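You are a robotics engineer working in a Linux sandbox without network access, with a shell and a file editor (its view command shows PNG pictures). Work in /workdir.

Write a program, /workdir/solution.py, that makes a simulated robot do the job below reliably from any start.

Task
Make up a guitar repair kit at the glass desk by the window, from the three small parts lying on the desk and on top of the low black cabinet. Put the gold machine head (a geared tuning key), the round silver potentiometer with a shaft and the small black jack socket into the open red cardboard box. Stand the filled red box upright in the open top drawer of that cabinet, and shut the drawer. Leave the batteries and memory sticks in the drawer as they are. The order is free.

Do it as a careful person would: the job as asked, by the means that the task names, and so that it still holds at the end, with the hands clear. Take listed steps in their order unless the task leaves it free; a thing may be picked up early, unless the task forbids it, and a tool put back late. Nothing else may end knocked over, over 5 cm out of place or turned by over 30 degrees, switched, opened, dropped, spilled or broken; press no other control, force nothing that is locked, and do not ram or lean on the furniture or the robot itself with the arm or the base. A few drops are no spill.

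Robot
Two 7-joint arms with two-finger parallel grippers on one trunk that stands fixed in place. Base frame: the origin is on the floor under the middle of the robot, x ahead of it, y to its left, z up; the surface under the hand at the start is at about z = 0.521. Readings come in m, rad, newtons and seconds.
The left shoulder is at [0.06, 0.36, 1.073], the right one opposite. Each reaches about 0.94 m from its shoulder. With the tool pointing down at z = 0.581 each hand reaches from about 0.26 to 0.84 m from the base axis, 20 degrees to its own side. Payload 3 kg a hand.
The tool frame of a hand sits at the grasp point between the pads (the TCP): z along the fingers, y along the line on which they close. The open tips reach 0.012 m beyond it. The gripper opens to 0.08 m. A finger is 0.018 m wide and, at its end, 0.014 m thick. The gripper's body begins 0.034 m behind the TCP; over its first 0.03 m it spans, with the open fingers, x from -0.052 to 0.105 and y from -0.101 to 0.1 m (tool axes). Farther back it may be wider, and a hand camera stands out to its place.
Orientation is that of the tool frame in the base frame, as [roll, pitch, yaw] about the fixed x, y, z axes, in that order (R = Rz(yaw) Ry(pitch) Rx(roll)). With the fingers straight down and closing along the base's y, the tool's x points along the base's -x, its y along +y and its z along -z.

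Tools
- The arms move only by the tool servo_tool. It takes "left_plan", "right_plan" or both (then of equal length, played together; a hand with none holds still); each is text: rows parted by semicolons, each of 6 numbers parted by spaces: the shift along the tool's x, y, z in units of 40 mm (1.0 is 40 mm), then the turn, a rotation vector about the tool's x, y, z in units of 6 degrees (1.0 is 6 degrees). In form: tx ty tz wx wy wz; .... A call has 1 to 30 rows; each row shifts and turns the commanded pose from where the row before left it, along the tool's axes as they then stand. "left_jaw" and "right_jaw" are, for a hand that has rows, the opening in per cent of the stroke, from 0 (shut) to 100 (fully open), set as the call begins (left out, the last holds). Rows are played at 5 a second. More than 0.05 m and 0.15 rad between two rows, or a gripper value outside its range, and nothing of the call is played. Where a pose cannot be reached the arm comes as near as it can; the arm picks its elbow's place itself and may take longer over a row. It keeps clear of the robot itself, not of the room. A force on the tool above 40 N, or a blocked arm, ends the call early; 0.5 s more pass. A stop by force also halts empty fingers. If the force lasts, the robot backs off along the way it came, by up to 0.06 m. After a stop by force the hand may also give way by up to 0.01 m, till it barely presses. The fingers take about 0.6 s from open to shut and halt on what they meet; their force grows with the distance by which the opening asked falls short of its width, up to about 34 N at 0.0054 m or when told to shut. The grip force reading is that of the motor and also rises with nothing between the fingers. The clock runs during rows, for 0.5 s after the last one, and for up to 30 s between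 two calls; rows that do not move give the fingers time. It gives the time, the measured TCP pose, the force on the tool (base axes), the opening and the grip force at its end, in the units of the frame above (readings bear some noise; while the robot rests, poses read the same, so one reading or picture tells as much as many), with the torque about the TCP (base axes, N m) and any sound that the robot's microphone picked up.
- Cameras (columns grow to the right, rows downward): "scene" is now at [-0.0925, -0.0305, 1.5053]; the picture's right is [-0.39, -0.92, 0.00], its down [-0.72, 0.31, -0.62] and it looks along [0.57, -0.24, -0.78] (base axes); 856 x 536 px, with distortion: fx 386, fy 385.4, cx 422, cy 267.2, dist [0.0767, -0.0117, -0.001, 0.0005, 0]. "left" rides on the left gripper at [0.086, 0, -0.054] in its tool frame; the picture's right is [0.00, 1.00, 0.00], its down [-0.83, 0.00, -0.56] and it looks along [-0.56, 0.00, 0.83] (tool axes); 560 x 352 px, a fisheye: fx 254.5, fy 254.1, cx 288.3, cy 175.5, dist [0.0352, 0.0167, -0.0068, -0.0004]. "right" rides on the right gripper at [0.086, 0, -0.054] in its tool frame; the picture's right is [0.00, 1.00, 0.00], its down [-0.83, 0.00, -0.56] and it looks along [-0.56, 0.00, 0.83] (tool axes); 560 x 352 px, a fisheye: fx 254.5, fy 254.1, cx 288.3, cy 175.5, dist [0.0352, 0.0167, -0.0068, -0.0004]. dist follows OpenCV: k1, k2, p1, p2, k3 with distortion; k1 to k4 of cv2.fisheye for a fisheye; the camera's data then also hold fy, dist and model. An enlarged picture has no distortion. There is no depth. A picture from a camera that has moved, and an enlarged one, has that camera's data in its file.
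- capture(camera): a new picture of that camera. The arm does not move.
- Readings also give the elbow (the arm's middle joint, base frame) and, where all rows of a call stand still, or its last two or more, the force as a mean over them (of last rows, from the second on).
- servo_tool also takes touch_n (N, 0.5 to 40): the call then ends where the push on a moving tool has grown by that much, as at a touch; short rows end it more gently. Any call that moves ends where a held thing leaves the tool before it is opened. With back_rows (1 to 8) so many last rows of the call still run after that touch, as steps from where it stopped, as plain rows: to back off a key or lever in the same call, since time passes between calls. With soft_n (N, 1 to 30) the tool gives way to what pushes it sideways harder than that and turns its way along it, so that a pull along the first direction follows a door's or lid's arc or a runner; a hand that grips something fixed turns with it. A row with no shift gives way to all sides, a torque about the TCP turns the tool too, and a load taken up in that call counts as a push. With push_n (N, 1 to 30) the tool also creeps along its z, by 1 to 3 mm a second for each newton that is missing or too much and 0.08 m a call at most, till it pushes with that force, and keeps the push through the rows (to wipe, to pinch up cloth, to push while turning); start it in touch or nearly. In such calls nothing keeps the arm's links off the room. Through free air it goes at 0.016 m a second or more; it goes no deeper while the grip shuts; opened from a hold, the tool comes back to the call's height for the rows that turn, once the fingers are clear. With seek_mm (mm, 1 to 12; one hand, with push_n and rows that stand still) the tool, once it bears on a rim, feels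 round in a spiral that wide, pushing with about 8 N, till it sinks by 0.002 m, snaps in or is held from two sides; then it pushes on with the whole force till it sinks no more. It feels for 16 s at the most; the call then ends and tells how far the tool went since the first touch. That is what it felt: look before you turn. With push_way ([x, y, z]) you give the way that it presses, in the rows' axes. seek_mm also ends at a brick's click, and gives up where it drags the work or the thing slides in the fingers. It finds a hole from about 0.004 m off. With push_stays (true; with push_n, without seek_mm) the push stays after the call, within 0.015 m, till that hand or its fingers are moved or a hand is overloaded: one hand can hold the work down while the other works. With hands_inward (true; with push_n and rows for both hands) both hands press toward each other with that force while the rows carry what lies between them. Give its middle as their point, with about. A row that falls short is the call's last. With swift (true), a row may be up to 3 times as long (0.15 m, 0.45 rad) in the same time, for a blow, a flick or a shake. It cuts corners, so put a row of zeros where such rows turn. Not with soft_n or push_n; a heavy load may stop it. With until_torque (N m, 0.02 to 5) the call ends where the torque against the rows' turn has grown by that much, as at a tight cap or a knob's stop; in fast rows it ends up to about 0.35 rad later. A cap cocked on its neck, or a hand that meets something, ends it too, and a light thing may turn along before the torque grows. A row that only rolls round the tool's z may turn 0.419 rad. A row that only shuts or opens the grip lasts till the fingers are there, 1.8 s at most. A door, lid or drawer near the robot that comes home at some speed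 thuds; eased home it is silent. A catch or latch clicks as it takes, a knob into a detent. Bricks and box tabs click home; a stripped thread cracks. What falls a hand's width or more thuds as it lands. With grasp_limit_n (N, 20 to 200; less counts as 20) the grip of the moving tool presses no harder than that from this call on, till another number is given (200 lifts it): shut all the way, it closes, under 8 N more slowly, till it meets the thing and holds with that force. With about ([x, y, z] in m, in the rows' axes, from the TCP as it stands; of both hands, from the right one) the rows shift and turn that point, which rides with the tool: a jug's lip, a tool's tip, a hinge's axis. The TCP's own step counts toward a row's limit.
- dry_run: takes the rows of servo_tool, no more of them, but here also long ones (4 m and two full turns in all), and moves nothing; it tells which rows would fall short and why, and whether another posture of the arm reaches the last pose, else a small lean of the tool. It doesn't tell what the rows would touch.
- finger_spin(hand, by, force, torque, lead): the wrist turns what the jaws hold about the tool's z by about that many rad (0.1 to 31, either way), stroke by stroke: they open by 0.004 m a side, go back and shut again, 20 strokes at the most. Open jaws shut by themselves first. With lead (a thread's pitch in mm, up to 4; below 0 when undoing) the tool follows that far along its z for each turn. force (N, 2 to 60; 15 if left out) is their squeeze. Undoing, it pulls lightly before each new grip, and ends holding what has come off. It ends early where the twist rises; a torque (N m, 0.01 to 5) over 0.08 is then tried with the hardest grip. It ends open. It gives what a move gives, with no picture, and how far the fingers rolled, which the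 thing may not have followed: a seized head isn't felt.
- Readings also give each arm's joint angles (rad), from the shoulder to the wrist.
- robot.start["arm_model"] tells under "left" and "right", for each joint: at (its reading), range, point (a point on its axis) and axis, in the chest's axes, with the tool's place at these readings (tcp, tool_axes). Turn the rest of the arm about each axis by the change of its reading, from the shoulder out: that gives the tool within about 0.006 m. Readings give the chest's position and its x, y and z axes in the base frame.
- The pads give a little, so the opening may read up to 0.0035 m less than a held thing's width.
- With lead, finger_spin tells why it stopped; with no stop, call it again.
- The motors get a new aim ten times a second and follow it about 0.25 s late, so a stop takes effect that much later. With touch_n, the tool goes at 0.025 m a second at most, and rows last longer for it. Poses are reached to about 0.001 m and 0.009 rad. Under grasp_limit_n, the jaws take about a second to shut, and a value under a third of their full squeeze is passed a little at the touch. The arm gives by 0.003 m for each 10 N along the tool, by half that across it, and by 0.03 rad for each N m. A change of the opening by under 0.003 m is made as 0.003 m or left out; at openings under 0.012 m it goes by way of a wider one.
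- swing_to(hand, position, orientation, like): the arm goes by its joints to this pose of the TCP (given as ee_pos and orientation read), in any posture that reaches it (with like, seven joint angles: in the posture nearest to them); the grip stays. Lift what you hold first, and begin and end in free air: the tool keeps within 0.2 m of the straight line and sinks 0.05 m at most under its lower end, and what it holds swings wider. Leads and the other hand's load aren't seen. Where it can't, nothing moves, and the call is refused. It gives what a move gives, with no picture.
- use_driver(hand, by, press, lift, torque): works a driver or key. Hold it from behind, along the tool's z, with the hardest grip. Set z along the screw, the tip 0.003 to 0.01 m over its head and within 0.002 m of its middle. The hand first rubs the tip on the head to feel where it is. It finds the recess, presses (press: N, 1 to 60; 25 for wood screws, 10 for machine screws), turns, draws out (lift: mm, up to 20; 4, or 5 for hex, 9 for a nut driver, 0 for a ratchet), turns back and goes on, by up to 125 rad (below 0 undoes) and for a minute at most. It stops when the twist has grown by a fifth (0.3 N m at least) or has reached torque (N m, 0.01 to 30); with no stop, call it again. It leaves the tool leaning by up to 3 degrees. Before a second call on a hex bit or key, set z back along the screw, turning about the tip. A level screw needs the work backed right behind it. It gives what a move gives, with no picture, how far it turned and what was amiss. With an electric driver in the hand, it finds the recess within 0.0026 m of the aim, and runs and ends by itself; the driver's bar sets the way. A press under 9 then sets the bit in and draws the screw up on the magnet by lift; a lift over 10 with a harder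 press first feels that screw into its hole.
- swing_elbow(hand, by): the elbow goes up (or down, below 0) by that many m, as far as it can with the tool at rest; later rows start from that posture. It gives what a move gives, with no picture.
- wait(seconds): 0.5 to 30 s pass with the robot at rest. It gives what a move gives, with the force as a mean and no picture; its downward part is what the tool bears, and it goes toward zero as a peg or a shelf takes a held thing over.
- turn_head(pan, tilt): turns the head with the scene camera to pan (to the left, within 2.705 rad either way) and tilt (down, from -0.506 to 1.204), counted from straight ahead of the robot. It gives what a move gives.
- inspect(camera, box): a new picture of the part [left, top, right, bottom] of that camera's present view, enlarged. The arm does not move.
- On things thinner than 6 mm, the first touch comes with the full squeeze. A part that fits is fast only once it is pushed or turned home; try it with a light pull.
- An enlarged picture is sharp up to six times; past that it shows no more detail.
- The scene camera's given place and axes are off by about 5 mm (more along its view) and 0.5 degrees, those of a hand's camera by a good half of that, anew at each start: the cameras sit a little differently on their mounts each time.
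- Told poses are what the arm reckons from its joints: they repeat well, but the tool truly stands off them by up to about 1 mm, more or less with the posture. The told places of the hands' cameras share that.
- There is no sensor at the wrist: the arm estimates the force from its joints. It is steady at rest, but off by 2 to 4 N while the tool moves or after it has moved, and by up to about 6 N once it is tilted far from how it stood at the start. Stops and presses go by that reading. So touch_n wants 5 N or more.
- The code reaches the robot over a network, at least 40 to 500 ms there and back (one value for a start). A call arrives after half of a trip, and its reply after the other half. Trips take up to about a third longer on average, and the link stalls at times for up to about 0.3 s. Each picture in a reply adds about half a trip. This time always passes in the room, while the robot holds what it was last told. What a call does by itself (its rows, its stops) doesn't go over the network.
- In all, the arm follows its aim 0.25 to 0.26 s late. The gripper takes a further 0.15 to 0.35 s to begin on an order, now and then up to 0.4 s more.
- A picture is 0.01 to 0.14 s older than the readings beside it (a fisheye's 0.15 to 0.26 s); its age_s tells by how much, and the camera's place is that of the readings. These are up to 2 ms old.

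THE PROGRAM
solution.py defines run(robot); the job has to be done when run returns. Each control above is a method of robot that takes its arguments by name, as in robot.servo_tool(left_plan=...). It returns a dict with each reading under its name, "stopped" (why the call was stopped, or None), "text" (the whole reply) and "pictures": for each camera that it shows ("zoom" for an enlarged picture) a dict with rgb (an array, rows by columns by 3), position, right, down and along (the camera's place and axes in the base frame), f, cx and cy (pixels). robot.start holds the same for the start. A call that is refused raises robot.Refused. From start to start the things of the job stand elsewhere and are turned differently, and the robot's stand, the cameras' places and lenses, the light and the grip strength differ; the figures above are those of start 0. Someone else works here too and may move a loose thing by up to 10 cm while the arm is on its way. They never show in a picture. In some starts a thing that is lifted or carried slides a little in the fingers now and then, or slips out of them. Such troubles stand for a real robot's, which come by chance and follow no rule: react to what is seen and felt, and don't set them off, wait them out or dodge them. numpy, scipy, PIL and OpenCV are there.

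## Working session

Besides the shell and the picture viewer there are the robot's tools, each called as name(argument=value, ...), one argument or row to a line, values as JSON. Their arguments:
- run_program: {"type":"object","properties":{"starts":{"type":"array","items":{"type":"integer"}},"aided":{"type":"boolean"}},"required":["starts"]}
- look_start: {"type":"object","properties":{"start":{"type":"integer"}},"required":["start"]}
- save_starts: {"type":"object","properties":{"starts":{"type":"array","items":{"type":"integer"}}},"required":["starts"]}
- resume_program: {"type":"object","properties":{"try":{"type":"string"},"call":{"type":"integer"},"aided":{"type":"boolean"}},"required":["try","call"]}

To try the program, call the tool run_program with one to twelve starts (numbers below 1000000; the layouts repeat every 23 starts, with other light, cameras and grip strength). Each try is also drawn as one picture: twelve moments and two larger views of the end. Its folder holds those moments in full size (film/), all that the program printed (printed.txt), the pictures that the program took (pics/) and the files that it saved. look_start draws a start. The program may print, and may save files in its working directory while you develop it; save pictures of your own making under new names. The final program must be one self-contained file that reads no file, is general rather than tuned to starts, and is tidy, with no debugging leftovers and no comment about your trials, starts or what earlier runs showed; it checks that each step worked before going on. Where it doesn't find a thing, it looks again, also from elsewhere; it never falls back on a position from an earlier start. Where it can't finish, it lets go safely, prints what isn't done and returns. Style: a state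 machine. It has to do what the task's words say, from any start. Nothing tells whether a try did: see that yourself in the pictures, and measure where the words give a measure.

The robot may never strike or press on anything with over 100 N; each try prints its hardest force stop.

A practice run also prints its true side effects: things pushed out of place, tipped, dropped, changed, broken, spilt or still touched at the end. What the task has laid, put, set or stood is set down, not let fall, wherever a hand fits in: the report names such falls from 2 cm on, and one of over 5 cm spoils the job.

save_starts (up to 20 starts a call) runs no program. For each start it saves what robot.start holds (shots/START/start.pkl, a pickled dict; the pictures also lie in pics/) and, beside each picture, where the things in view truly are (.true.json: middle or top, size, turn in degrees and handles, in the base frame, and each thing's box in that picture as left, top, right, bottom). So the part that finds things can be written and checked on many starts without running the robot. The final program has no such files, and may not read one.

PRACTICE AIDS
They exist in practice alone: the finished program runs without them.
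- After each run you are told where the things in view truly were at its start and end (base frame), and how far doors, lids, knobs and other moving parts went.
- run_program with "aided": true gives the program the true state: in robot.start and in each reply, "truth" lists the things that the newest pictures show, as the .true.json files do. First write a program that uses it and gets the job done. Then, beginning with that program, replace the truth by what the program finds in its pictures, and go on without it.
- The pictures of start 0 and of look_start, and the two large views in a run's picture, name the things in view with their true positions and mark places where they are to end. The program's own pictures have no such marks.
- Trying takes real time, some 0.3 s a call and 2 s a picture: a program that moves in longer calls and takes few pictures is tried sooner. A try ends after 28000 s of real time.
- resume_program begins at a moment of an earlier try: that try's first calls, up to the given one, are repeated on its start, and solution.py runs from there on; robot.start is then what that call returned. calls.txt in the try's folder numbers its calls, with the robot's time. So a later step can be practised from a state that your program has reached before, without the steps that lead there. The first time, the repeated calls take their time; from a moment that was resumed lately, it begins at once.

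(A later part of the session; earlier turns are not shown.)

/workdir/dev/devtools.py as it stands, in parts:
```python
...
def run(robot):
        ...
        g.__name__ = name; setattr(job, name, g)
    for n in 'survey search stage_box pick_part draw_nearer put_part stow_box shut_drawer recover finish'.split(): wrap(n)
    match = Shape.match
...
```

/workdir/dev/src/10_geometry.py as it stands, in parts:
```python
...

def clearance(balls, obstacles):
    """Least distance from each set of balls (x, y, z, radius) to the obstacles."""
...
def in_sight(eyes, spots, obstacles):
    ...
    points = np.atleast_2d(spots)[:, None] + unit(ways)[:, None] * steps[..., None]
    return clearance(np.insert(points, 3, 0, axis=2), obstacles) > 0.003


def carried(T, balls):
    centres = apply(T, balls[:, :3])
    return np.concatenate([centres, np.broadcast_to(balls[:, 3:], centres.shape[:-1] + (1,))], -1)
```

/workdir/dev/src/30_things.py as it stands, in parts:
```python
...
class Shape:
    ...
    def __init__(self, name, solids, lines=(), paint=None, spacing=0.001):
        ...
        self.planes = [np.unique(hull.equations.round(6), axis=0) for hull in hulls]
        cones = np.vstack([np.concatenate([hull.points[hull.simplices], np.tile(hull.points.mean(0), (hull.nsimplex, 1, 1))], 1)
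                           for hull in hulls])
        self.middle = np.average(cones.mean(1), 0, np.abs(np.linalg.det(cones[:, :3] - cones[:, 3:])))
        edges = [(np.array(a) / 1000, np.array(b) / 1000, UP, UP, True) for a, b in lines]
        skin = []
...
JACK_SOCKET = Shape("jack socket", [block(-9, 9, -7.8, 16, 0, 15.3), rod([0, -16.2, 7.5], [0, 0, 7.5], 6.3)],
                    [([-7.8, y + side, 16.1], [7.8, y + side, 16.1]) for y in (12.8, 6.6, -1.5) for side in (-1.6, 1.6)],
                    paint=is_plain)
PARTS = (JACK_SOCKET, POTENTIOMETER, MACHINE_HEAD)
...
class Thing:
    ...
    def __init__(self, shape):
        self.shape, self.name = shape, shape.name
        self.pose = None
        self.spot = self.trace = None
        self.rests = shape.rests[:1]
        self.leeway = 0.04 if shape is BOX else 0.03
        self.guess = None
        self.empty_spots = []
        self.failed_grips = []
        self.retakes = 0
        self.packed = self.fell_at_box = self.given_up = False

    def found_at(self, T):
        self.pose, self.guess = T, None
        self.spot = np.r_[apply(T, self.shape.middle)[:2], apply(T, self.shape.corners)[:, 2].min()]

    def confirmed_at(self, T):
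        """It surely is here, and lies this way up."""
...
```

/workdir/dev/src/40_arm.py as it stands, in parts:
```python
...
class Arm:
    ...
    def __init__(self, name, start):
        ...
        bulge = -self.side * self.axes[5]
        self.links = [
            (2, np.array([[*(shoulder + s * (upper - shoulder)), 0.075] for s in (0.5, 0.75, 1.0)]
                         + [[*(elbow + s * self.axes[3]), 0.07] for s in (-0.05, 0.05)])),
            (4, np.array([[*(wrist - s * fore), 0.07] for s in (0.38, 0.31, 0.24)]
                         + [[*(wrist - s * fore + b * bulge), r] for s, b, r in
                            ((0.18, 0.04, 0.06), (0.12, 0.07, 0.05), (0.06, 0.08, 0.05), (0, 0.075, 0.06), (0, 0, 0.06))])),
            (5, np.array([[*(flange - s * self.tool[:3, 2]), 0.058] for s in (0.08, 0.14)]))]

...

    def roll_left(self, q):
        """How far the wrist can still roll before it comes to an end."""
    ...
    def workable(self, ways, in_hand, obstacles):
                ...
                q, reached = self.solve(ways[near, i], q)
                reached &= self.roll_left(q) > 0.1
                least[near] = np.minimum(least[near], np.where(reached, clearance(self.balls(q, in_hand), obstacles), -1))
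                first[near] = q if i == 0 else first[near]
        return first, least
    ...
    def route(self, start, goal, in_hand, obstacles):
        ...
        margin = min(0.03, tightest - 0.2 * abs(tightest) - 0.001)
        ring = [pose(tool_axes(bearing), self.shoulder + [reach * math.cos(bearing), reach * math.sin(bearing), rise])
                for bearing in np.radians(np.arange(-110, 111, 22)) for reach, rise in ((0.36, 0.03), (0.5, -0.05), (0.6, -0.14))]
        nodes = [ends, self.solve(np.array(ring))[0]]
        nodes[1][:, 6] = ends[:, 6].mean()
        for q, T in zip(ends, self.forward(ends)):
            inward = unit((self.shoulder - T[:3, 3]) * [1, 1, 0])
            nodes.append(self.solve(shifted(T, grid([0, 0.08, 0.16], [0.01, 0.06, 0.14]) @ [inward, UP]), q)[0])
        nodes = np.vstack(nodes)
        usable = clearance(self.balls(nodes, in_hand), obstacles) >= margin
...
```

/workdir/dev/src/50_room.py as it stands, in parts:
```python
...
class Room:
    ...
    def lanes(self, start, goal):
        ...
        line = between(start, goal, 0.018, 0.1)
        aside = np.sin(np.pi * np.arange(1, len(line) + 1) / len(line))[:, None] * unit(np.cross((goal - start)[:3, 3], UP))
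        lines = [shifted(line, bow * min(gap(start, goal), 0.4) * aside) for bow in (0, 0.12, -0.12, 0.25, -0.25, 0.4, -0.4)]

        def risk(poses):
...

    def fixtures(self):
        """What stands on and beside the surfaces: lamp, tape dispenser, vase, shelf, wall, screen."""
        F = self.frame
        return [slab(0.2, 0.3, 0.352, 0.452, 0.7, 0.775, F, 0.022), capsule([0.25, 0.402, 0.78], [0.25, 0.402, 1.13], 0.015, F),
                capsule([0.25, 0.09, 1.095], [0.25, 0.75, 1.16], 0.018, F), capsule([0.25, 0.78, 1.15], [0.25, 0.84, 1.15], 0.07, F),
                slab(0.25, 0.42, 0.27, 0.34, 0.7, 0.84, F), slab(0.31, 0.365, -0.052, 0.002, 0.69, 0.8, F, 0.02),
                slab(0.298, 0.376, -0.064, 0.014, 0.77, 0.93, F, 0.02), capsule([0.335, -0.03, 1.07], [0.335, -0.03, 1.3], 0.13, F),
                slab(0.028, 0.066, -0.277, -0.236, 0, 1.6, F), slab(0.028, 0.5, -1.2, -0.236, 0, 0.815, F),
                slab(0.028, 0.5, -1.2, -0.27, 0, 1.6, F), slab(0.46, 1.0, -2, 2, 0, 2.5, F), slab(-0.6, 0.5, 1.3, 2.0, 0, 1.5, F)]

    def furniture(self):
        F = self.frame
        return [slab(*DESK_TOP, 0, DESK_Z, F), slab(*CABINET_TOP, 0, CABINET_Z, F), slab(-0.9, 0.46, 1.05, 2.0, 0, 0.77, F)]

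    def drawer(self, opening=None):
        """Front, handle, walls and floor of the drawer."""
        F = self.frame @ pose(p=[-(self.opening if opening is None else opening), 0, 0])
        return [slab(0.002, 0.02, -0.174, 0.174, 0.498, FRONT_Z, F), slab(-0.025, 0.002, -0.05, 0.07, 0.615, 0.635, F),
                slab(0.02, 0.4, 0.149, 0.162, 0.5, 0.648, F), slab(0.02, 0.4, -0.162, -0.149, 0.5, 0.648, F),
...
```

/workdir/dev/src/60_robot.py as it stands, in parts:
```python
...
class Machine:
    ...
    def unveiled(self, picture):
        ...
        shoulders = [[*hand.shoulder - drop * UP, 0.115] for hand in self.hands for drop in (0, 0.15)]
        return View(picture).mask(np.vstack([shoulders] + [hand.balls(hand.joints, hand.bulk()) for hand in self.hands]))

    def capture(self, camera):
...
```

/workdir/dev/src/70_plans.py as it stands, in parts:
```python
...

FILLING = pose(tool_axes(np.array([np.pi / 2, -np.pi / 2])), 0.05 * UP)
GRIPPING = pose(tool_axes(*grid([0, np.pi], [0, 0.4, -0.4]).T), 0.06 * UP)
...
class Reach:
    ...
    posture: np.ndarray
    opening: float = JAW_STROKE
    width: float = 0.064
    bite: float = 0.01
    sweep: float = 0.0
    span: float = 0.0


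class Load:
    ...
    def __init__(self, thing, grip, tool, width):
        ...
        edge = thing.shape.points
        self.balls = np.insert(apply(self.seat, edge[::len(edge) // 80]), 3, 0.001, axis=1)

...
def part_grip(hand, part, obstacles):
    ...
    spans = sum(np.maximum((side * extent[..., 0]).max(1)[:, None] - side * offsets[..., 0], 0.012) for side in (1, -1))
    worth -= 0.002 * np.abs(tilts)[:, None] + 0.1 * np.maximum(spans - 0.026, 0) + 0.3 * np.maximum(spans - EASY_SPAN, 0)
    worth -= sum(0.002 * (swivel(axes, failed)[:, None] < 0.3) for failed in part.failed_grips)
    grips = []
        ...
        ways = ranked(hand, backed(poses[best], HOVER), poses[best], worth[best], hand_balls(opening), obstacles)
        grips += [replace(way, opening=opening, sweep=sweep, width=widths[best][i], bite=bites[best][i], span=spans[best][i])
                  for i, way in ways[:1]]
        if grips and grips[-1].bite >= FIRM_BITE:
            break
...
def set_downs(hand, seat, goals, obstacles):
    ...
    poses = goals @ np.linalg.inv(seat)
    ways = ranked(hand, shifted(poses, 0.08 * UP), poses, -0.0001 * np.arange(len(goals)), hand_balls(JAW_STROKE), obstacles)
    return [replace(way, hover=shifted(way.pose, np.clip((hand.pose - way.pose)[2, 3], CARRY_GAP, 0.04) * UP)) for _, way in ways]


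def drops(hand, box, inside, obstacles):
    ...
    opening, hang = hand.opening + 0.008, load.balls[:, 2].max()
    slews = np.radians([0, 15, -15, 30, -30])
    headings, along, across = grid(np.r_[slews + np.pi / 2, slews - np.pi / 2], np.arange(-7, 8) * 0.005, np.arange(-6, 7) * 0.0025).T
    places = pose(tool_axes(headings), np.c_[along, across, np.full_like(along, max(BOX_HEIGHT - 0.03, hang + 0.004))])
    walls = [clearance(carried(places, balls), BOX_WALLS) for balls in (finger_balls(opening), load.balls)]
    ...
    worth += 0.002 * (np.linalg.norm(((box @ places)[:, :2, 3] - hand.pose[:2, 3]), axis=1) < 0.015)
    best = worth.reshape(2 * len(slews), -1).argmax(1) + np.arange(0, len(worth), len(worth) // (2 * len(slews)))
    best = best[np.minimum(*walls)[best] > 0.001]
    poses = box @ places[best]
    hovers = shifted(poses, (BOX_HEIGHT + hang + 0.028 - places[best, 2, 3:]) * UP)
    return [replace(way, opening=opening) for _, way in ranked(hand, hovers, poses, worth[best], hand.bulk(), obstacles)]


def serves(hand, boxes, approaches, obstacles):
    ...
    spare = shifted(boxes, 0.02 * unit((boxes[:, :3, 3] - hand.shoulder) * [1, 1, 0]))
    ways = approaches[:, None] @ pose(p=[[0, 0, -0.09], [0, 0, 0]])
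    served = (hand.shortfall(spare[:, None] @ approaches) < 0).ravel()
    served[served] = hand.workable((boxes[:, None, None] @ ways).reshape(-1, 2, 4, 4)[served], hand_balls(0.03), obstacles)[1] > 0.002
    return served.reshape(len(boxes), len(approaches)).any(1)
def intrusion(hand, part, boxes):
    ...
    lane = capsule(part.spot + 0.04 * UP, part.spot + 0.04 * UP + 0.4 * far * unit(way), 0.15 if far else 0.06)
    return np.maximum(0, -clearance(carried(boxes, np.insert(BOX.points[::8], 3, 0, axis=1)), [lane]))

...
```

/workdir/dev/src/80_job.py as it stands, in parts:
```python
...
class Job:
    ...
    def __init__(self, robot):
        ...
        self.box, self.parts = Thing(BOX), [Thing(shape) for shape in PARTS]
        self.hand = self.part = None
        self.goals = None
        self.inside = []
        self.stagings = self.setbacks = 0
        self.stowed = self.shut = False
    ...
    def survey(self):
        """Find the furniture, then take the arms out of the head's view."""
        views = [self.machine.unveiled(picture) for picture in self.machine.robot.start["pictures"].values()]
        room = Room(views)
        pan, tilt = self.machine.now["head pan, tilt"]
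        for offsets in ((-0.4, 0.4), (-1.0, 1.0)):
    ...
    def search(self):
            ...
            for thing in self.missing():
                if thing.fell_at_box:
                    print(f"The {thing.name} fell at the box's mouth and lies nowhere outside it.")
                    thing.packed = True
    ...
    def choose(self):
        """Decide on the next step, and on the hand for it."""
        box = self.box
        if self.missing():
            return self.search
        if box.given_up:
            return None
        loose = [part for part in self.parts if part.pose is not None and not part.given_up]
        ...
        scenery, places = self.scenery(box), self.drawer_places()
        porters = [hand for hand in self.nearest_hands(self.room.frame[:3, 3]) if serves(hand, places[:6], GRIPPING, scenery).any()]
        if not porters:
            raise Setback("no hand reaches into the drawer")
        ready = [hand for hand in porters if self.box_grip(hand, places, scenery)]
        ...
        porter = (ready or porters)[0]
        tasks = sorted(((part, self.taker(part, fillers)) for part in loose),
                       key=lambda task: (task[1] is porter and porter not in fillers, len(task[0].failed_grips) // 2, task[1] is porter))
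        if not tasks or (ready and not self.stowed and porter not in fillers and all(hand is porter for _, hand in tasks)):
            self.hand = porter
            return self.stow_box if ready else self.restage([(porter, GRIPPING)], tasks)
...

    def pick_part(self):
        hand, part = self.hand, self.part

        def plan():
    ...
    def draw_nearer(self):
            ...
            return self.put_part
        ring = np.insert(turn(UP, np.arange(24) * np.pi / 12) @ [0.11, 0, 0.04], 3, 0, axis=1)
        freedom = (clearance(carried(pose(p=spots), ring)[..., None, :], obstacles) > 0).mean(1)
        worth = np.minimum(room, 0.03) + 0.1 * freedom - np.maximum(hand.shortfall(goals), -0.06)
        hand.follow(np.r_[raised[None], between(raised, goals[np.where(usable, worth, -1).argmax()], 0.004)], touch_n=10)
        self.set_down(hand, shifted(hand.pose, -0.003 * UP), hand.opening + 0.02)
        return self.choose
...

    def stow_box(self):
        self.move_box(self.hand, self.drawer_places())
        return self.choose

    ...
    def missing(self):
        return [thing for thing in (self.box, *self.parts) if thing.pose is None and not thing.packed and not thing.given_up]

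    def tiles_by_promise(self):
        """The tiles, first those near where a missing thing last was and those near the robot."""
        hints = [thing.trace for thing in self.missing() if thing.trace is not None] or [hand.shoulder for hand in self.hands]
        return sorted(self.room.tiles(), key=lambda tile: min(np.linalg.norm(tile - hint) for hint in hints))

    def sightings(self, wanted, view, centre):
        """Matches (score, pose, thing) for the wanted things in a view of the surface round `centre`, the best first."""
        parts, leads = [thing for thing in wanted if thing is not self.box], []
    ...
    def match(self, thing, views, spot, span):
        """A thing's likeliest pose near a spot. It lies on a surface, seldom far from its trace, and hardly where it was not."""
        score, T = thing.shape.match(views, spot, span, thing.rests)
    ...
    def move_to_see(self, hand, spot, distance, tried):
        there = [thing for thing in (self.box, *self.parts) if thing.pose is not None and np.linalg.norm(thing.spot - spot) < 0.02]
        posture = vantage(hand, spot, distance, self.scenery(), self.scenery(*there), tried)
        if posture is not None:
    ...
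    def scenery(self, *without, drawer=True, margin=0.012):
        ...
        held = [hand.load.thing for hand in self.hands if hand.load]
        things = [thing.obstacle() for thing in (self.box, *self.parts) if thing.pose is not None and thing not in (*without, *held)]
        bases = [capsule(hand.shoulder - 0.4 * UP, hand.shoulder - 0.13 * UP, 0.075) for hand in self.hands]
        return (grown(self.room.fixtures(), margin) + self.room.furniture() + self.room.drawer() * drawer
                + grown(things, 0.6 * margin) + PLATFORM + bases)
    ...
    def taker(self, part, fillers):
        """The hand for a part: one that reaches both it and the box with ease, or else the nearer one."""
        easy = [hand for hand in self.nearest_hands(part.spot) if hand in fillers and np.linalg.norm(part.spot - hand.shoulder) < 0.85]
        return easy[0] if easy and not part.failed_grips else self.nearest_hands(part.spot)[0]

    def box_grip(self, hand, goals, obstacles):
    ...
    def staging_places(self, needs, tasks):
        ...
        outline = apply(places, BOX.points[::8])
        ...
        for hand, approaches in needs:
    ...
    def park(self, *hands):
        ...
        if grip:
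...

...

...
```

```bash
cd /workdir/dev; cp -r src src_bak1; python - <<'E'
from ed import *
sub('30_things.py','''        cones = np.vstack([np.concatenate([hull.points[hull.simplices], np.tile(hull.points.mean(0), (hull.nsimplex, 1, 1))], 1)
                           for hull in hulls])
        self.middle = np.average(cones.mean(1), 0, np.abs(np.linalg.det(cones[:, :3] - cones[:, 3:])))
''','''        cones = np.vstack([np.insert(hull.points[hull.simplices], 3, hull.points.mean(0), axis=1) for hull in hulls])
        self.middle = np.average(cones.mean(1), 0, np.abs(np.linalg.det(cones[:, :3] - cones[:, 3:])))
''')
sub('30_things.py','''                    [([-7.8, y + side, 16.1], [7.8, y + side, 16.1]) for y in (12.8, 6.6, -1.5) for side in (-1.6, 1.6)],
''','''                    [([-7.8, y, 16.1], [7.8, y, 16.1]) for y in (11.2, 14.4, 5.0, 8.2, -3.1, 0.1)],
''')
sub('40_arm.py','''        self.links = [
''','''        forearm = ((0.38, 0, 0.07), (0.31, 0, 0.07), (0.24, 0, 0.07), (0.18, 0.04, 0.06), (0.12, 0.07, 0.05),
                   (0.06, 0.08, 0.05), (0, 0.075, 0.06), (0, 0, 0.06))
        self.links = [
''')
sub('40_arm.py','''            (4, np.array([[*(wrist - s * fore), 0.07] for s in (0.38, 0.31, 0.24)]
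                         + [[*(wrist - s * fore + b * bulge), r] for s, b, r in
                            ((0.18, 0.04, 0.06), (0.12, 0.07, 0.05), (0.06, 0.08, 0.05), (0, 0.075, 0.06), (0, 0, 0.06))])),
''','''            (4, np.array([[*(wrist - back * fore + aside * bulge), radius] for back, aside, radius in forearm])),
''')
sub('40_arm.py','''                reached &= self.roll_left(q) > 0.1
                least[near] = np.minimum(least[near], np.where(reached, clearance(self.balls(q, in_hand), obstacles), -1))
''','''                room = clearance(self.balls(q, in_hand), obstacles)
                least[near] = np.minimum(least[near], np.where(reached & (self.roll_left(q) > 0.1), room, -1))
''')
sub('40_arm.py','''        ring = [pose(tool_axes(bearing), self.shoulder + [reach * math.cos(bearing), reach * math.sin(bearing), rise])
                for bearing in np.radians(np.arange(-110, 111, 22)) for reach, rise in ((0.36, 0.03), (0.5, -0.05), (0.6, -0.14))]
        nodes = [ends, self.solve(np.array(ring))[0]]
''','''        bearings = np.radians(np.arange(-110, 111, 22))
        rings = [self.round_shoulder(bearings, *at) for at in ((0.36, 0.03), (0.5, -0.05), (0.6, -0.14))]
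        nodes = [ends, self.solve(np.vstack(rings))[0]]
''')
sub('40_arm.py','''    def roll_left(self, q):''','''    def round_shoulder(self, bearings, reach, rise):
        """Poses with the fingers down, on a level circle about the shoulder."""
        return pose(tool_axes(bearings), self.shoulder + turn(UP, bearings) @ [reach, 0, rise])

    def roll_left(self, q):''')
sub('50_room.py','''        aside = np.sin(np.pi * np.arange(1, len(line) + 1) / len(line))[:, None] * unit(np.cross((goal - start)[:3, 3], UP))
        lines = [shifted(line, bow * min(gap(start, goal), 0.4) * aside) for bow in (0, 0.12, -0.12, 0.25, -0.25, 0.4, -0.4)]
''','''        aside = min(gap(start, goal), 0.4) * unit(np.cross((goal - start)[:3, 3], UP))
        arc = np.sin(np.pi * np.arange(1, len(line) + 1) / len(line))[:, None] * aside
        lines = [shifted(line, bow * arc) for bow in (0, 0.12, -0.12, 0.25, -0.25, 0.4, -0.4)]
''')
meth('50_room.py','fixtures','''
    def fixtures(self):
        """What stands on and beside the surfaces."""
        F = self.frame
        lamp = [slab(0.2, 0.3, 0.352, 0.452, 0.7, 0.775, F, 0.022),
                capsule([0.25, 0.402, 0.78], [0.25, 0.402, 1.13], 0.015, F),
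                capsule([0.25, 0.09, 1.095], [0.25, 0.75, 1.16], 0.018, F),
                capsule([0.25, 0.78, 1.15], [0.25, 0.84, 1.15], 0.07, F)]
        tape_dispenser = [slab(0.25, 0.42, 0.27, 0.34, 0.7, 0.84, F)]
        vase = [slab(0.31, 0.365, -0.052, 0.002, 0.69, 0.8, F, 0.02),
                slab(0.298, 0.376, -0.064, 0.014, 0.77, 0.93, F, 0.02),
                capsule([0.335, -0.03, 1.07], [0.335, -0.03, 1.3], 0.13, F)]
        shelf = [slab(0.028, 0.066, -0.277, -0.236, 0, 1.6, F),
                 slab(0.028, 0.5, -1.2, -0.236, 0, 0.815, F),
                 slab(0.028, 0.5, -1.2, -0.27, 0, 1.6, F)]
        wall_and_screen = [slab(0.46, 1.0, -2, 2, 0, 2.5, F), slab(-0.6, 0.5, 1.3, 2.0, 0, 1.5, F)]
        return lamp + tape_dispenser + vase + shelf + wall_and_screen
''')
meth('50_room.py','furniture','''
    def furniture(self):
        """The desk, the cabinet and the desk's side wing."""
        return [slab(*bounds, 0, top, self.frame)
                for bounds, top in ((DESK_TOP, DESK_Z), (CABINET_TOP, CABINET_Z), ((-0.9, 0.46, 1.05, 2.0), 0.77))]
''')
sub('60_robot.py','''        return View(picture).mask(np.vstack([shoulders] + [hand.balls(hand.joints, hand.bulk()) for hand in self.hands]))
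''','''        arms = [hand.balls(hand.joints, hand.bulk()) for hand in self.hands]
        return View(picture).mask(np.vstack([shoulders, *arms]))
''')
sub('70_plans.py','''    worth -= 0.002 * np.abs(tilts)[:, None] + 0.1 * np.maximum(spans - 0.026, 0) + 0.3 * np.maximum(spans - EASY_SPAN, 0)
''','''    worth -= 0.1 * np.maximum(spans - 0.026, 0) + 0.3 * np.maximum(spans - EASY_SPAN, 0)
    worth -= 0.002 * np.abs(tilts)[:, None]
''')
sub('70_plans.py','''        grips += [replace(way, opening=opening, sweep=sweep, width=widths[best][i], bite=bites[best][i], span=spans[best][i])
                  for i, way in ways[:1]]
''','''        for i, way in ways[:1]:
            width, bite, span = (values[best][i] for values in (widths, bites, spans))
            grips.append(replace(way, opening=opening, sweep=sweep, width=width, bite=bite, span=span))
''')
sub('70_plans.py','''    ways = ranked(hand, shifted(poses, 0.08 * UP), poses, -0.0001 * np.arange(len(goals)), hand_balls(JAW_STROKE), obstacles)
    return [replace(way, hover=shifted(way.pose, np.clip((hand.pose - way.pose)[2, 3], CARRY_GAP, 0.04) * UP)) for _, way in ways]
''','''    worth = -0.0001 * np.arange(len(goals))
    ways = ranked(hand, shifted(poses, 0.08 * UP), poses, worth, hand_balls(JAW_STROKE), obstacles)
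    rises = np.clip(hand.pose[2, 3] - poses[:, 2, 3], CARRY_GAP, 0.04)
    return [replace(way, hover=shifted(way.pose, rises[i] * UP)) for i, way in ways]
''')
sub('70_plans.py','''    slews = np.radians([0, 15, -15, 30, -30])
    headings, along, across = grid(np.r_[slews + np.pi / 2, slews - np.pi / 2], np.arange(-7, 8) * 0.005, np.arange(-6, 7) * 0.0025).T
''','''    slews = np.radians([side + slew for side in (90, -90) for slew in (0, 15, -15, 30, -30)])
    headings, along, across = grid(slews, np.arange(-7, 8) * 0.005, np.arange(-6, 7) * 0.0025).T
''')
sub('70_plans.py','''    best = worth.reshape(2 * len(slews), -1).argmax(1) + np.arange(0, len(worth), len(worth) // (2 * len(slews)))
''','''    best = worth.reshape(len(slews), -1).argmax(1) + np.arange(0, len(worth), len(worth) // len(slews))
''')
sub('70_plans.py','''    return [replace(way, opening=opening) for _, way in ranked(hand, hovers, poses, worth[best], hand.bulk(), obstacles)]
''','''    ways = ranked(hand, hovers, poses, worth[best], hand.bulk(), obstacles)
    return [replace(way, opening=opening) for _, way in ways]
''')
sub('70_plans.py','''    ways = approaches[:, None] @ pose(p=[[0, 0, -0.09], [0, 0, 0]])
''','''    ways = (boxes[:, None, None] @ approaches[:, None] @ pose(p=[[0, 0, -HOVER], [0, 0, 0]])).reshape(-1, 2, 4, 4)
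''')
sub('70_plans.py','''hand.workable((boxes[:, None, None] @ ways).reshape(-1, 2, 4, 4)[served], hand_balls''','''hand.workable(ways[served], hand_balls''')
sub('70_plans.py','''FILLING = pose(''','''# The tool's poses, in the box's frame, when it puts a part in and when it takes the box.
FILLING = pose(''')
sub('80_job.py','''        porters = [hand for hand in self.nearest_hands(self.room.frame[:3, 3]) if serves(hand, places[:6], GRIPPING, scenery).any()]
''','''        porters = [hand for hand in self.nearest_hands(self.room.frame[:3, 3])
                   if serves(hand, places[:6], GRIPPING, scenery).any()]
''')
sub('80_job.py','''        tasks = sorted(((part, self.taker(part, fillers)) for part in loose),
                       key=lambda task: (task[1] is porter and porter not in fillers, len(task[0].failed_grips) // 2, task[1] is porter))
        if not tasks or (ready and not self.stowed and porter not in fillers and all(hand is porter for _, hand in tasks)):
''','''        deferred = None if porter in fillers else porter
        tasks = sorted(((part, self.taker(part, fillers)) for part in loose),
                       key=lambda task: (task[1] is deferred, len(task[0].failed_grips) // 2, task[1] is porter))
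        if not tasks or (ready and not self.stowed and all(hand is deferred for _, hand in tasks)):
''')
sub('80_job.py','''        """Decide on the next step, and on the hand for it."""
''','''        """Decide on the next step, and on the hand for it.

        The porter takes the box to the drawer; fillers can put a part into the box where it now stands.
        If the porter is no filler, its own parts are deferred until the box stands in the drawer.
        """
''')
sub('80_job.py','''        hand.follow(np.r_[raised[None], between(raised, goals[np.where(usable, worth, -1).argmax()], 0.004)], touch_n=10)
''','''        goal = goals[np.where(usable, worth, -1).argmax()]
        hand.follow(np.r_[raised[None], between(raised, goal, 0.004)], touch_n=10)
''')
sub('80_job.py','''        return [thing for thing in (self.box, *self.parts) if thing.pose is None and not thing.packed and not thing.given_up]
''','''        return [thing for thing in self.things if thing.pose is None and not thing.packed and not thing.given_up]

    def placed(self):
        return [thing for thing in self.things if thing.pose is not None]
''')
sub('80_job.py','''        self.hand = self.part = None
''','''        self.things = [self.box, *self.parts]
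        self.hand = self.part = None
''')
sub('80_job.py','''        hints = [thing.trace for thing in self.missing() if thing.trace is not None] or [hand.shoulder for hand in self.hands]
''','''        hints = [thing.trace for thing in self.missing() if thing.trace is not None]
        hints = hints or [hand.shoulder for hand in self.hands]
''')
sub('80_job.py','''"""Matches (score, pose, thing) for the wanted things in a view of the surface round `centre`, the best first."""''','''"""Matches for the wanted things in a view of the surface round `centre`, the best first."""''')
sub('80_job.py','''"""A thing's likeliest pose near a spot. It lies on a surface, seldom far from its trace, and hardly where it was not."""''','''"""A thing's likeliest pose near a spot: on a surface, seldom far from its trace or where it was not found."""''')
sub('80_job.py','''        there = [thing for thing in (self.box, *self.parts) if thing.pose is not None and np.linalg.norm(thing.spot - spot) < 0.02]
''','''        """Bring a hand's camera over a spot, and tell whether that could be done."""
        there = [thing for thing in self.placed() if np.linalg.norm(thing.spot - spot) < 0.02]
''')
sub('80_job.py','''        things = [thing.obstacle() for thing in (self.box, *self.parts) if thing.pose is not None and thing not in (*without, *held)]
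''','''        things = [thing.obstacle() for thing in self.placed() if thing not in (*without, *held)]
''')
sub('80_job.py','''        easy = [hand for hand in self.nearest_hands(part.spot) if hand in fillers and np.linalg.norm(part.spot - hand.shoulder) < 0.85]
        return easy[0] if easy and not part.failed_grips else self.nearest_hands(part.spot)[0]
''','''        hands = self.nearest_hands(part.spot)
        easy = [hand for hand in hands if hand in fillers and np.linalg.norm(part.spot - hand.shoulder) < 0.85]
        return easy[0] if easy and not part.failed_grips else hands[0]
''')
sub('80_job.py','''        free = (self.room.inset(outline, DESK_Z).min(1) > 0.02) & (clearance(np.insert(outline, 3, 0, axis=2), others) > 0.05)
''','''        free = (self.room.inset(outline, DESK_Z).min(1) > 0.02) & (clearance(as_balls(outline), others) > 0.05)
''')
sub('80_job.py','''            bearings = hand.side * np.radians([50, 40, 60, 30, 70, 20])
            poses = pose(tool_axes(bearings), hand.shoulder + np.c_[0.38 * np.cos(bearings), 0.38 * np.sin(bearings), np.full(6, 0.03)])
''','''            poses = hand.round_shoulder(hand.side * np.radians([50, 40, 60, 30, 70, 20]), 0.38, 0.03)
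''')
sub('80_job.py','''        The box narrows toward its rim, so the opening tells if it has slid; that is checked before it leaves its surface.
''','''        The box narrows toward its rim, so the opening tells if it has slid. That is checked while it can
        still be set down.
''')
sub('80_job.py','''        free = clearance(np.insert(points - (drop - 0.005) * UP, 3, 0, axis=1), self.scenery()) > 0
        return shifted(T, -drop * UP) if free and drop < 0.03 and self.room.inset(points, height).min() > 0.005 else None
''','''        free = clearance(as_balls(points - (drop - 0.005) * UP), self.scenery()) > 0
        borne = drop < 0.03 and self.room.inset(points, height).min() > 0.005
        return shifted(T, -drop * UP) if free and borne else None
''')
sub('80_job.py','np.insert(turn(UP, np.arange(24) * np.pi / 12) @ [0.11, 0, 0.04], 3, 0, axis=1)','as_balls(turn(UP, np.arange(24) * np.pi / 12) @ [0.11, 0, 0.04])')
sub('70_plans.py','np.insert(apply(self.seat, edge[::len(edge) // 80]), 3, 0.001, axis=1)','as_balls(apply(self.seat, edge[::len(edge) // 80]), 0.001)')
sub('70_plans.py','np.insert(BOX.points[::8], 3, 0, axis=1)','as_balls(BOX.points[::8])')
sub('10_geometry.py','np.insert(points, 3, 0, axis=2)','as_balls(points)')
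sub('10_geometry.py','def clearance(balls','''def as_balls(points, radius=0.0):
    return np.insert(points, 3, radius, axis=-1)


def clearance(balls''')
sub('10_geometry.py','''def carried(T, balls):
''','''def carried(T, balls):
    """Balls moved by one transform, or by each of many."""
''')
sub('30_things.py','''        self.pose = None
        self.spot = self.trace = None
        self.rests = shape.rests[:1]
        self.leeway = 0.04 if shape is BOX else 0.03
        self.guess = None
        self.empty_spots = []
        self.failed_grips = []
        self.retakes = 0
        self.packed = self.fell_at_box = self.given_up = False
''','''        self.leeway = 0.04 if shape is BOX else 0.03
        self.pose = None              # None while it is not known where it lies
        self.spot = None              # the point of the surface under its middle
        self.trace = None             # the last spot at which it surely was
        self.rests = shape.rests[:1]  # the ways in which it may be lying
        self.guess = None             # the best sighting that was too weak to trust
        self.empty_spots = []         # where it was taken to be, and was not
        self.failed_grips = []
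        self.retakes = 0
        self.left_at_box = False      # it left the hand at the box's mouth
        self.packed = self.given_up = False
''')
s=open('src/80_job.py').read().replace('fell_at_box','left_at_box').replace("fell at the box's mouth and lies nowhere outside it","left the hand at the box's mouth and lies nowhere outside it"); open('src/80_job.py','w').write(s)
sub('80_job.py','''        self.goals = None
        self.inside = []
''','''        self.goals = None  # where the box is to be staged
        self.inside = []   # where along the box the packed parts lie
''')
sub('80_job.py','''    def pick_part(self):
''','''    def pick_part(self):
        """Measure the part from close by and grip it."""
''')
sub('80_job.py','''    def stow_box(self):
''','''    def stow_box(self):
        """Stand the box in the free front part of the drawer."""
''')
sub('70_plans.py','''    opening: float = JAW_STROKE
    width: float = 0.064
    bite: float = 0.01
    sweep: float = 0.0
    span: float = 0.0
''','''    opening: float = JAW_STROKE  # of the jaws on the way
    width: float = 0.064         # of the thing between the pads
    bite: float = 0.01           # how far inside the pads it is touched
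    sweep: float = 0.0           # how far the shutting jaws push it sideways
    span: float = 0.0            # of fingers and thing across the box's mouth
''')
E
sed -i 's/fell_at_box/left_at_box/' *.py; sed -i "s/'survey search stage_box pick_part draw_nearer put_part stow_box/'survey search stage_box pick_part draw_nearer put_part check_box stow_box/" devtools.py
python build.py; awk 'length>120{print FILENAME":"FNR": "$0}' src/*.py
python - <<'E'
import ast,re,collections
s=open('/workdir/solution.py').read(); t=ast.parse(s)
w=collections.Counter(re.findall(r'[A-Za-z_]\w*',s))
names=[n.name for n in ast.walk(t) if isinstance(n,(ast.FunctionDef,ast.ClassDef))]+[n.id for n in ast.walk(t) if isinstance(n,ast.Name) and isinstance(n.ctx,ast.Store)]+[n.attr for n in ast.walk(t) if isinstance(n,ast.Attribute) and isinstance(n.ctx,ast.Store)]+[a.name for n in ast.walk(t) if isinstance(n,(ast.Import,ast.ImportFrom)) for a in n.names]
print([n for n in set(names) if w[n]==1])
for f in ast.walk(t):
    if isinstance(f,ast.FunctionDef):
        st={n.id for n in ast.walk(f) if isinstance(n,ast.Name) and isinstance(n.ctx,ast.Store)}|{a.arg for a in f.args.args}; ld={n.id for n in ast.walk(f) if isinstance(n,ast.Name) and isinstance(n.ctx,ast.Load)}
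        if st-ld-{'_','self'}: print(f.name,st-ld)
E
time bash simall.sh 2 100 139; grep -c " ok " o.txt; grep -v " ok " o.txt | cut -c1-400; grep -E "hit|ram|\['[a-z_]+: " o.txt | grep " ok " | cut -c1-330
```

```text
1785 lines
['numpy']
survey {'tilt'}
36
102 FAIL 17s STAGE:r pick:lj pick:lp pick:lp pick:rm draw pick:rm stow:r ['moved red box', 'moved potentiometer', 'slip red box', 'fall 243'] ['hit21(servo -11 #14)'] ['choose: there is no place for the box that the hands can work at', 'Not done: the box is not in the drawer; the drawer is not shut.']
111 FAIL 1s    ['choose: there is no place for the box that the hands can work at', 'Not done: the jack socket is not known to be in the box; the potentiometer is not known to be in the box; the machine head is not known to be in the box; the box is not in the drawer; the drawer is not shut.']
125 FAIL 45s pick:lj pick:lp pick:rm pick:rm pick:rm pick:rm pick:rm pick:rm pick:rm pick:rm pick:rm pick:rm pick:rm pick:rm pick:rm pick:rm pick:rm pick:rm pick:rm pick:rm pick:rm pick:rm   ['pick_part: the right arm has no clear way', 'Not done: the machine head is not known to be in the box; the box is not in the drawer; the drawer is not shut.']
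131 FAIL 16s pick:lj pick:lp pick:lm stow:l ['slip red box', 'fall 14'] ['floor'] ['The red box was not found.', 'Not done: the box is not in the drawer; the drawer is not shut.']
100 ok 19s STAGE:l pick:lj pick:lp pick:rm draw pick:rm stow:r ['slip red box', 'fall 14'] ['hit22(swing -4 #19)'] 
135 ok 13s STAGE:r STAGE:r STAGE:r pick:lj pick:lp pick:rm stow:r ['moved red box', 'moved red box'] ['hit22(servo -8 #23)'] 
real	5m32.034s
user	10m1.712s
sys	0m24.655s
```

```bash
cd /workdir/dev; export OMP_NUM_THREADS=1 OPENBLAS_NUM_THREADS=1; cat > t38.py <<'E'
from sim import *
for seed in (111,125):
    s0=Sim.__new__(Sim)
    s,job=play(seed,2)
    print('frame',job.room.frame[:2,3].round(2),np.degrees(heading_of(job.room.frame[:,0])).round())
    for sh,T in s.T.items(): print(sh.name,T[:3,3].round(3),job.room.local(T[:3,3]).round(3),np.degrees(heading_of(T[:,0])).round(),[np.linalg.norm(T[:3,3]-h.shoulder).round(3) for h in job.hands])
    if seed==111:
        for h in job.hands: print(h.name,len(box_grips(h,job.box.pose,job.scenery(job.box))),len(box_grips(h,job.box.pose,[])),serves(h,job.box.pose[None],FILLING,job.scenery(job.box)))
    else:
        h=job.hands[1]; part=job.parts[2]
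        g=part_grip(h,part,job.obstacles(h,part,margin=0.012)); print(g)
        if g is None: g=part_grip(h,part,job.obstacles(h,part,margin=0.004)); print(g)
        B=h.balls(g.posture,hand_balls(g.opening)); print([round(float(clearance(B,[o])),3) for o in job.obstacles(h)])
E
python t38.py
```

```text
111 FAIL 2s    ['choose: there is no place for the box that the hands can work at', 'Not done: the jack socket is not known to be in the box; the potentiometer is not known to be in the box; the machine head is not known to be in the box; the box is not in the drawer; the drawer is not shut.']
frame [ 0.81 -0.24] 0.0
red box [0.869 0.18  0.75 ] [0.06  0.423 0.75 ] 89.0 [np.float64(0.89), np.float64(1.025)]
jack socket [0.744 0.384 0.75 ] [-0.064  0.628  0.75 ] -102.0 [np.float64(0.757), np.float64(1.061)]
potentiometer [0.876 0.396 0.75 ] [0.068 0.64  0.75 ] -47.0 [np.float64(0.878), np.float64(1.158)]
machine head [ 0.92  -0.204  0.69 ] [0.11  0.039 0.69 ] -76.0 [np.float64(1.098), np.float64(0.954)]
left 0 0 [False]
right 0 0 [False]
125 FAIL 43s pick:lj pick:lp pick:rm pick:rm pick:rm pick:rm pick:rm pick:rm pick:rm pick:rm pick:rm pick:rm pick:rm pick:rm pick:rm pick:rm pick:rm pick:rm pick:rm pick:rm pick:rm pick:rm   ['pick_part: the right arm has no clear way', 'Not done: the machine head is not known to be in the box; the box is not in the drawer; the drawer is not shut.']
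frame [ 0.66 -0.39] -0.0
red box [0.733 0.006 0.75 ] [0.069 0.393 0.75 ] 178.0 [np.float64(0.827), np.float64(0.831)]
jack socket [0.749 0.008 0.782] [0.085 0.395 0.782] -1.0 [np.float64(0.827), np.float64(0.834)]
potentiometer [0.713 0.008 0.766] [0.049 0.395 0.766] -104.0 [np.float64(0.803), np.float64(0.81)]
machine head [ 0.831 -0.485  0.69 ] [ 0.171 -0.097  0.69 ] -121.0 [np.float64(1.206), np.float64(0.87)]
Reach(hover=array([[ 0.51897476,  0.84445527,  0.13251601,  0.82562068],
       [ 0.8182032 , -0.53562607,  0.20892158, -0.52123816],
       [ 0.24740396,  0.        , -0.96891242,  0.81121979],
       [ 0.        ,  0.        ,  0.        ,  1.        ]]), pose=array([[ 0.51897476,  0.84445527,  0.13251601,  0.83754712],
       [ 0.8182032 , -0.53562607,  0.20892158, -0.50243522],
       [ 0.24740396,  0.        , -0.96891242,  0.72401767],
       [ 0.        ,  0.        ,  0.        ,  1.        ]]), posture=array([-0.29767976,  1.05730227,  0.07623453,  1.11574272,  0.21924194,
        0.90624585,  1.74340693]), opening=0.056, width=np.float64(0.005155755609692095), bite=np.float64(0.006967054722147422), sweep=0, span=np.float64(0.02627138659801664))
[0.382, 0.419, 0.155, 0.739, 0.313, 0.087, 0.039, 0.036, 0.016, 0.028, 0.016, 0.194, 1.23, 0.305, 0.108, 1.058, 0.385, 0.419, 0.298, 0.155, 0.278, 0.253, 0.412, 0.068, 0.326, 0.353, 0.649, 0.099, 0.58, 0.578, 0.813, 0.872]
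```

```bash
cd /workdir/dev; export OMP_NUM_THREADS=1 OPENBLAS_NUM_THREADS=1; cat > t39.py <<'E'
from t20 import *
def best(j,T,yaws=(0,)):
    yw,headings, tilts, along, height = grid(yaws,[0, np.pi], np.linspace(-0.6, 0.6, 7), np.linspace(-0.03, 0.03, 5),[0.048, 0.054, 0.06, 0.066]).T
    holds = pose(tool_axes(headings+yw, tilts), np.c_[along, 0 * along, height])
    free = clearance(carried(holds, PALM), [slab(-0.068, 0.068, -0.03, 0.03, 0, BOX_HEIGHT)]) > 0.003
    return min(h.shortfall(T@holds[free]).min() for h in j.hands)
for i in range(23):
    j=setup(i); T=j.box.pose
    w=[best(j,level(a,T[:3,3])) for a in np.arange(0,np.pi,.1)]
    w2=[best(j,level(a,T[:3,3]),(0,.3,-.3)) for a in np.arange(0,np.pi,.1)]
    print(i,j.room.frame[:2,3].round(2),j.room.local(T[:3,3])[:2].round(3),'dist %.3f'%min(np.linalg.norm(T[:3,3]-h.shoulder) for h in j.hands),'now %.3f worst %.3f withyaw %.3f'%(best(j,T),max(w),max(w2)),'parts',[round(float(min(np.linalg.norm(p.pose[:3,3]-h.shoulder) for h in j.hands)),3) for p in j.parts])
E
python t39.py
```

```text
0 [ 0.66 -0.49] [0.036 0.438] dist 0.780 now -0.209 worst -0.122 withyaw -0.145 parts [0.813, 0.651, 0.825]
1 [ 0.66 -0.39] [0.085 0.48 ] dist 0.806 now -0.167 worst -0.071 withyaw -0.090 parts [0.688, 0.728, 0.822]
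2 [ 0.81 -0.34] [0.023 0.427] dist 0.883 now -0.085 worst 0.008 withyaw -0.012 parts [0.858, 0.88, 0.909]
3 [ 0.66 -0.44] [0.047 0.329] dist 0.768 now -0.176 worst -0.108 withyaw -0.132 parts [0.84, 0.61, 0.831]
4 [ 0.66 -0.39] [-0.073  0.595] dist 0.639 now -0.359 worst -0.252 withyaw -0.271 parts [0.718, 0.813, 0.815]
5 [ 0.66 -0.49] [-0.098  0.443] dist 0.677 now -0.260 worst -0.246 withyaw -0.262 parts [0.875, 0.755, 0.963]
6 [ 0.66 -0.54] [-0.037  0.346] dist 0.673 now -0.242 worst -0.214 withyaw -0.236 parts [0.829, 0.607, 0.906]
7 [ 0.76 -0.39] [-0.065  0.505] dist 0.755 now -0.225 worst -0.122 withyaw -0.142 parts [0.723, 0.782, 0.931]
8 [ 0.76 -0.39] [0.056 0.414] dist 0.890 now -0.079 worst -0.012 withyaw -0.037 parts [0.949, 0.812, 0.941]
9 [ 0.66 -0.39] [0.073 0.57 ] dist 0.770 now -0.169 worst -0.106 withyaw -0.127 parts [0.86, 0.655, 0.931]
10 [ 0.66 -0.39] [0.074 0.402] dist 0.826 now -0.141 worst -0.092 withyaw -0.114 parts [0.823, 0.711, 0.89]
11 [ 0.76 -0.39] [0.057 0.539] dist 0.852 now -0.073 worst -0.017 withyaw -0.039 parts [0.896, 0.725, 0.954]
12 [ 0.66 -0.44] [-0.062  0.376] dist 0.697 now -0.297 worst -0.208 withyaw -0.225 parts [0.892, 0.671, 0.931]
13 [ 0.66 -0.39] [0.059 0.382] dist 0.817 now -0.116 worst -0.104 withyaw -0.127 parts [0.63, 0.804, 0.733]
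14 [ 0.71 -0.44] [0.083 0.404] dist 0.867 now -0.091 worst -0.037 withyaw -0.058 parts [0.937, 0.645, 0.815]
15 [ 0.66 -0.49] [0.144 0.556] dist 0.865 now -0.067 worst -0.019 withyaw -0.045 parts [0.798, 0.701, 0.932]
16 [0.78 0.16] [-0.06   0.286] dist 0.575 now -0.429 worst -0.328 withyaw -0.346 parts [0.591, 0.475, 0.966]
17 [ 0.66 -0.39] [-0.058  0.402] dist 0.722 now -0.253 worst -0.212 withyaw -0.231 parts [0.873, 0.862, 0.907]
18 [ 0.66 -0.39] [-0.042  0.441] dist 0.716 now -0.268 worst -0.191 withyaw -0.211 parts [0.756, 0.63, 0.799]
19 [ 0.81 -0.24] [0.012 0.333] dist 0.872 now -0.094 worst -0.001 withyaw -0.023 parts [0.92, 0.967, 0.893]
20 [ 0.71 -0.44] [-0.042  0.288] dist 0.723 now -0.260 worst -0.158 withyaw -0.177 parts [0.753, 0.791, 0.908]
21 [ 0.71 -0.54] [0.003 0.301] dist 0.741 now -0.250 worst -0.138 withyaw -0.161 parts [0.905, 0.814, 0.864]
22 [0.53 0.62] [0.046 0.284] dist 0.662 now -0.336 worst -0.226 withyaw -0.245 parts [0.732, 0.84, 0.851]
```

```bash
cd /workdir/dev; export OMP_NUM_THREADS=1 OPENBLAS_NUM_THREADS=1; cat > t38.py <<'E'
from sim import *
MOST=3
import t20
g=Job.run.__globals__; g['MOST_SETBACKS']=2
R=Arm.route; bad=[]
def r(self,*a):
    o=R(self,*a)
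    if o is None: bad.append((self,a))
    return o
Arm.route=r
s,job=play(125,2)
h,(start,goal,inh,obs)=bad[0]
print(start.round(2),goal.round(2),h.forward(start)[:3,3],h.forward(goal)[:3,3])
for q in (start,goal):
    B=h.balls(q,inh); print([round(float(clearance(B,[o])),3) for o in obs])
for q,T in zip((start,goal),h.forward(np.array([start,goal]))):
    inward = unit((h.shoulder - T[:3, 3]) * [1, 1, 0])
    N=h.solve(shifted(T, grid([0, 0.08, 0.16], [0.01, 0.06, 0.14]) @ [inward, UP]), q)[0]
    print(clearance(h.balls(N,inh),obs).round(3))
    print([clearance(h.balls(np.linspace(q,n,10),inh),obs).min().round(3) for n in N])
E
python t38.py
```

```text
125 FAIL 10s pick:lj pick:lp pick:rm pick:rm   ['pick_part: the right arm has no clear way', 'Not done: the machine head is not known to be in the box; the box is not in the drawer; the drawer is not shut.']
[-0.87 -0.55  0.    2.52 -0.    1.16  0.  ] [-0.3   1.06  0.08  1.12  0.22  0.91  1.74] [ 0.30405929 -0.65109689  1.1031    ] [ 0.82562068 -0.52123816  0.81121979]
[0.783, 0.753, 0.57, 0.965, 0.758, 0.66, 0.591, 0.485, 0.282, 0.429, 0.286, 0.713, 1.071, 0.591, 0.518, 0.985, 0.431, 0.493, 0.59, 0.453, 0.579, 0.633, 0.691, 0.591, 0.383, 0.073, 0.561, 0.127, 0.362, 0.352, 0.685, 0.777]
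[0.382, 0.419, 0.155, 0.739, 0.313, 0.087, 0.039, 0.036, 0.016, 0.028, 0.016, 0.194, 1.23, 0.305, 0.108, 1.058, 0.385, 0.419, 0.298, 0.155, 0.278, 0.253, 0.412, 0.068, 0.326, 0.353, 0.649, 0.099, 0.58, 0.578, 0.813, 0.872]
[ 0.072  0.067  0.071  0.005  0.005  0.013 -0.047 -0.043 -0.031]
[np.float64(0.072), np.float64(0.067), np.float64(0.071), np.float64(0.005), np.float64(0.005), np.float64(0.013), np.float64(-0.047), np.float64(-0.043), np.float64(-0.031)]
[ 0.016  0.01  -0.022 -0.002 -0.002 -0.002  0.028  0.028  0.028]
[np.float64(0.016), np.float64(0.01), np.float64(-0.022), np.float64(-0.006), np.float64(-0.006), np.float64(-0.006), np.float64(-0.008), np.float64(-0.007), np.float64(-0.007)]
```

```bash
cd /workdir/dev; export OMP_NUM_THREADS=1 OPENBLAS_NUM_THREADS=1; python - <<'E'
from ed import *
sub('40_arm.py','''            nodes.append(self.solve(shifted(T, grid([0, 0.08, 0.16], [0.01, 0.06, 0.14]) @ [inward, UP]), q)[0])
''','''            steps = grid([0, 0.08, 0.16], [0, 0.07, -0.07], [0.01, 0.06, 0.14]) @ [inward, np.cross(UP, inward), UP]
            nodes.append(self.solve(shifted(T, steps), q)[0])
''')
s=open('src/80_job.py').read().replace('self.approach(hand, grip)','self.approach(hand, thing, grip)'); open('src/80_job.py','w').write(s)
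meth('80_job.py','approach','''
    def approach(self, hand, thing, grip):
        hand.set_jaws(grip.opening)
        try:
            hand.travel(grip.posture, self.obstacles(hand))
        except Setback:
            thing.failed_grips.append(grip.pose)
            raise
''')
sub('80_job.py','''            self.note_release(hand)
            thing.lose(tumbled=apply''','''            if thing is self.box:
                hand.way_out = shifted(hand.pose, 0.05 * UP)
            self.note_release(hand)
            thing.lose(tumbled=apply''')
sub('80_job.py','''pan, tilt = self.machine.now["head pan, tilt"]''','''pan = self.machine.now["head pan, tilt"][0]''')
sub('80_job.py','''"""Find the furniture, then take the arms out of the head's view."""''','''"""Find the furniture; if the first pictures leave doubt, turn the head for more."""''')
E
python sim.py 2 125 100; time bash simall.sh 2 140 179; grep -c " ok " o.txt; grep -v " ok " o.txt | cut -c1-400; grep -E "hit|ram|\['[a-z_]+: " o.txt | grep " ok " | cut -c1-330
```

```text
125 ok 15s pick:lj pick:lp pick:rm stow:r   
100 ok 20s STAGE:l pick:lj pick:lp pick:rm draw pick:rm stow:r ['slip red box', 'fall 14']  
39
163 FAIL 13s STAGE:l pick:lj pick:lp pick:rm stow:r ['slip red box', 'fall 243']  ['choose: there is no place for the box that the hands can work at', 'Not done: the box is not in the drawer; the drawer is not shut.']
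143 ok 21s STAGE:r pick:lj pick:lj pick:lp pick:rm pick:rm draw pick:rm stow:r ['moved red box', 'moved jack socket', 'slip machine head', 'fall 63'] ['hit21(servo -8 #13)'] 
160 ok 32s STAGE:l pick:lj draw pick:lj pick:lj STAGE:l pick:lj pick:lp pick:lm stow:l ['moved red box', 'slip jack socket', 'fall 98'] ['hit21(servo -9 #11)'] ['pick_part: the left hand has no grip on the jack socket']
169 ok 19s STAGE:r STAGE:r pick:lj pick:lp pick:rm stow:r ['moved red box'] ['hit22(servo -9 #13)'] 
173 ok 13s STAGE:r pick:lj pick:lp pick:rm stow:r ['moved red box'] ['hit21(servo -7 #13)'] 
179 ok 24s pick:lj pick:lp STAGE:r pick:lp pick:rm pick:rm stow:r stow:r ['moved machine head', 'moved red box'] ['hit14(servo -4 #85)', 'hit14(servo -7 #85)', 'hit14(servo -10 #85)'] ['put_part: there is no way to carry the potentiometer']
real	5m46.961s
user	10m29.326s
sys	0m27.482s
```

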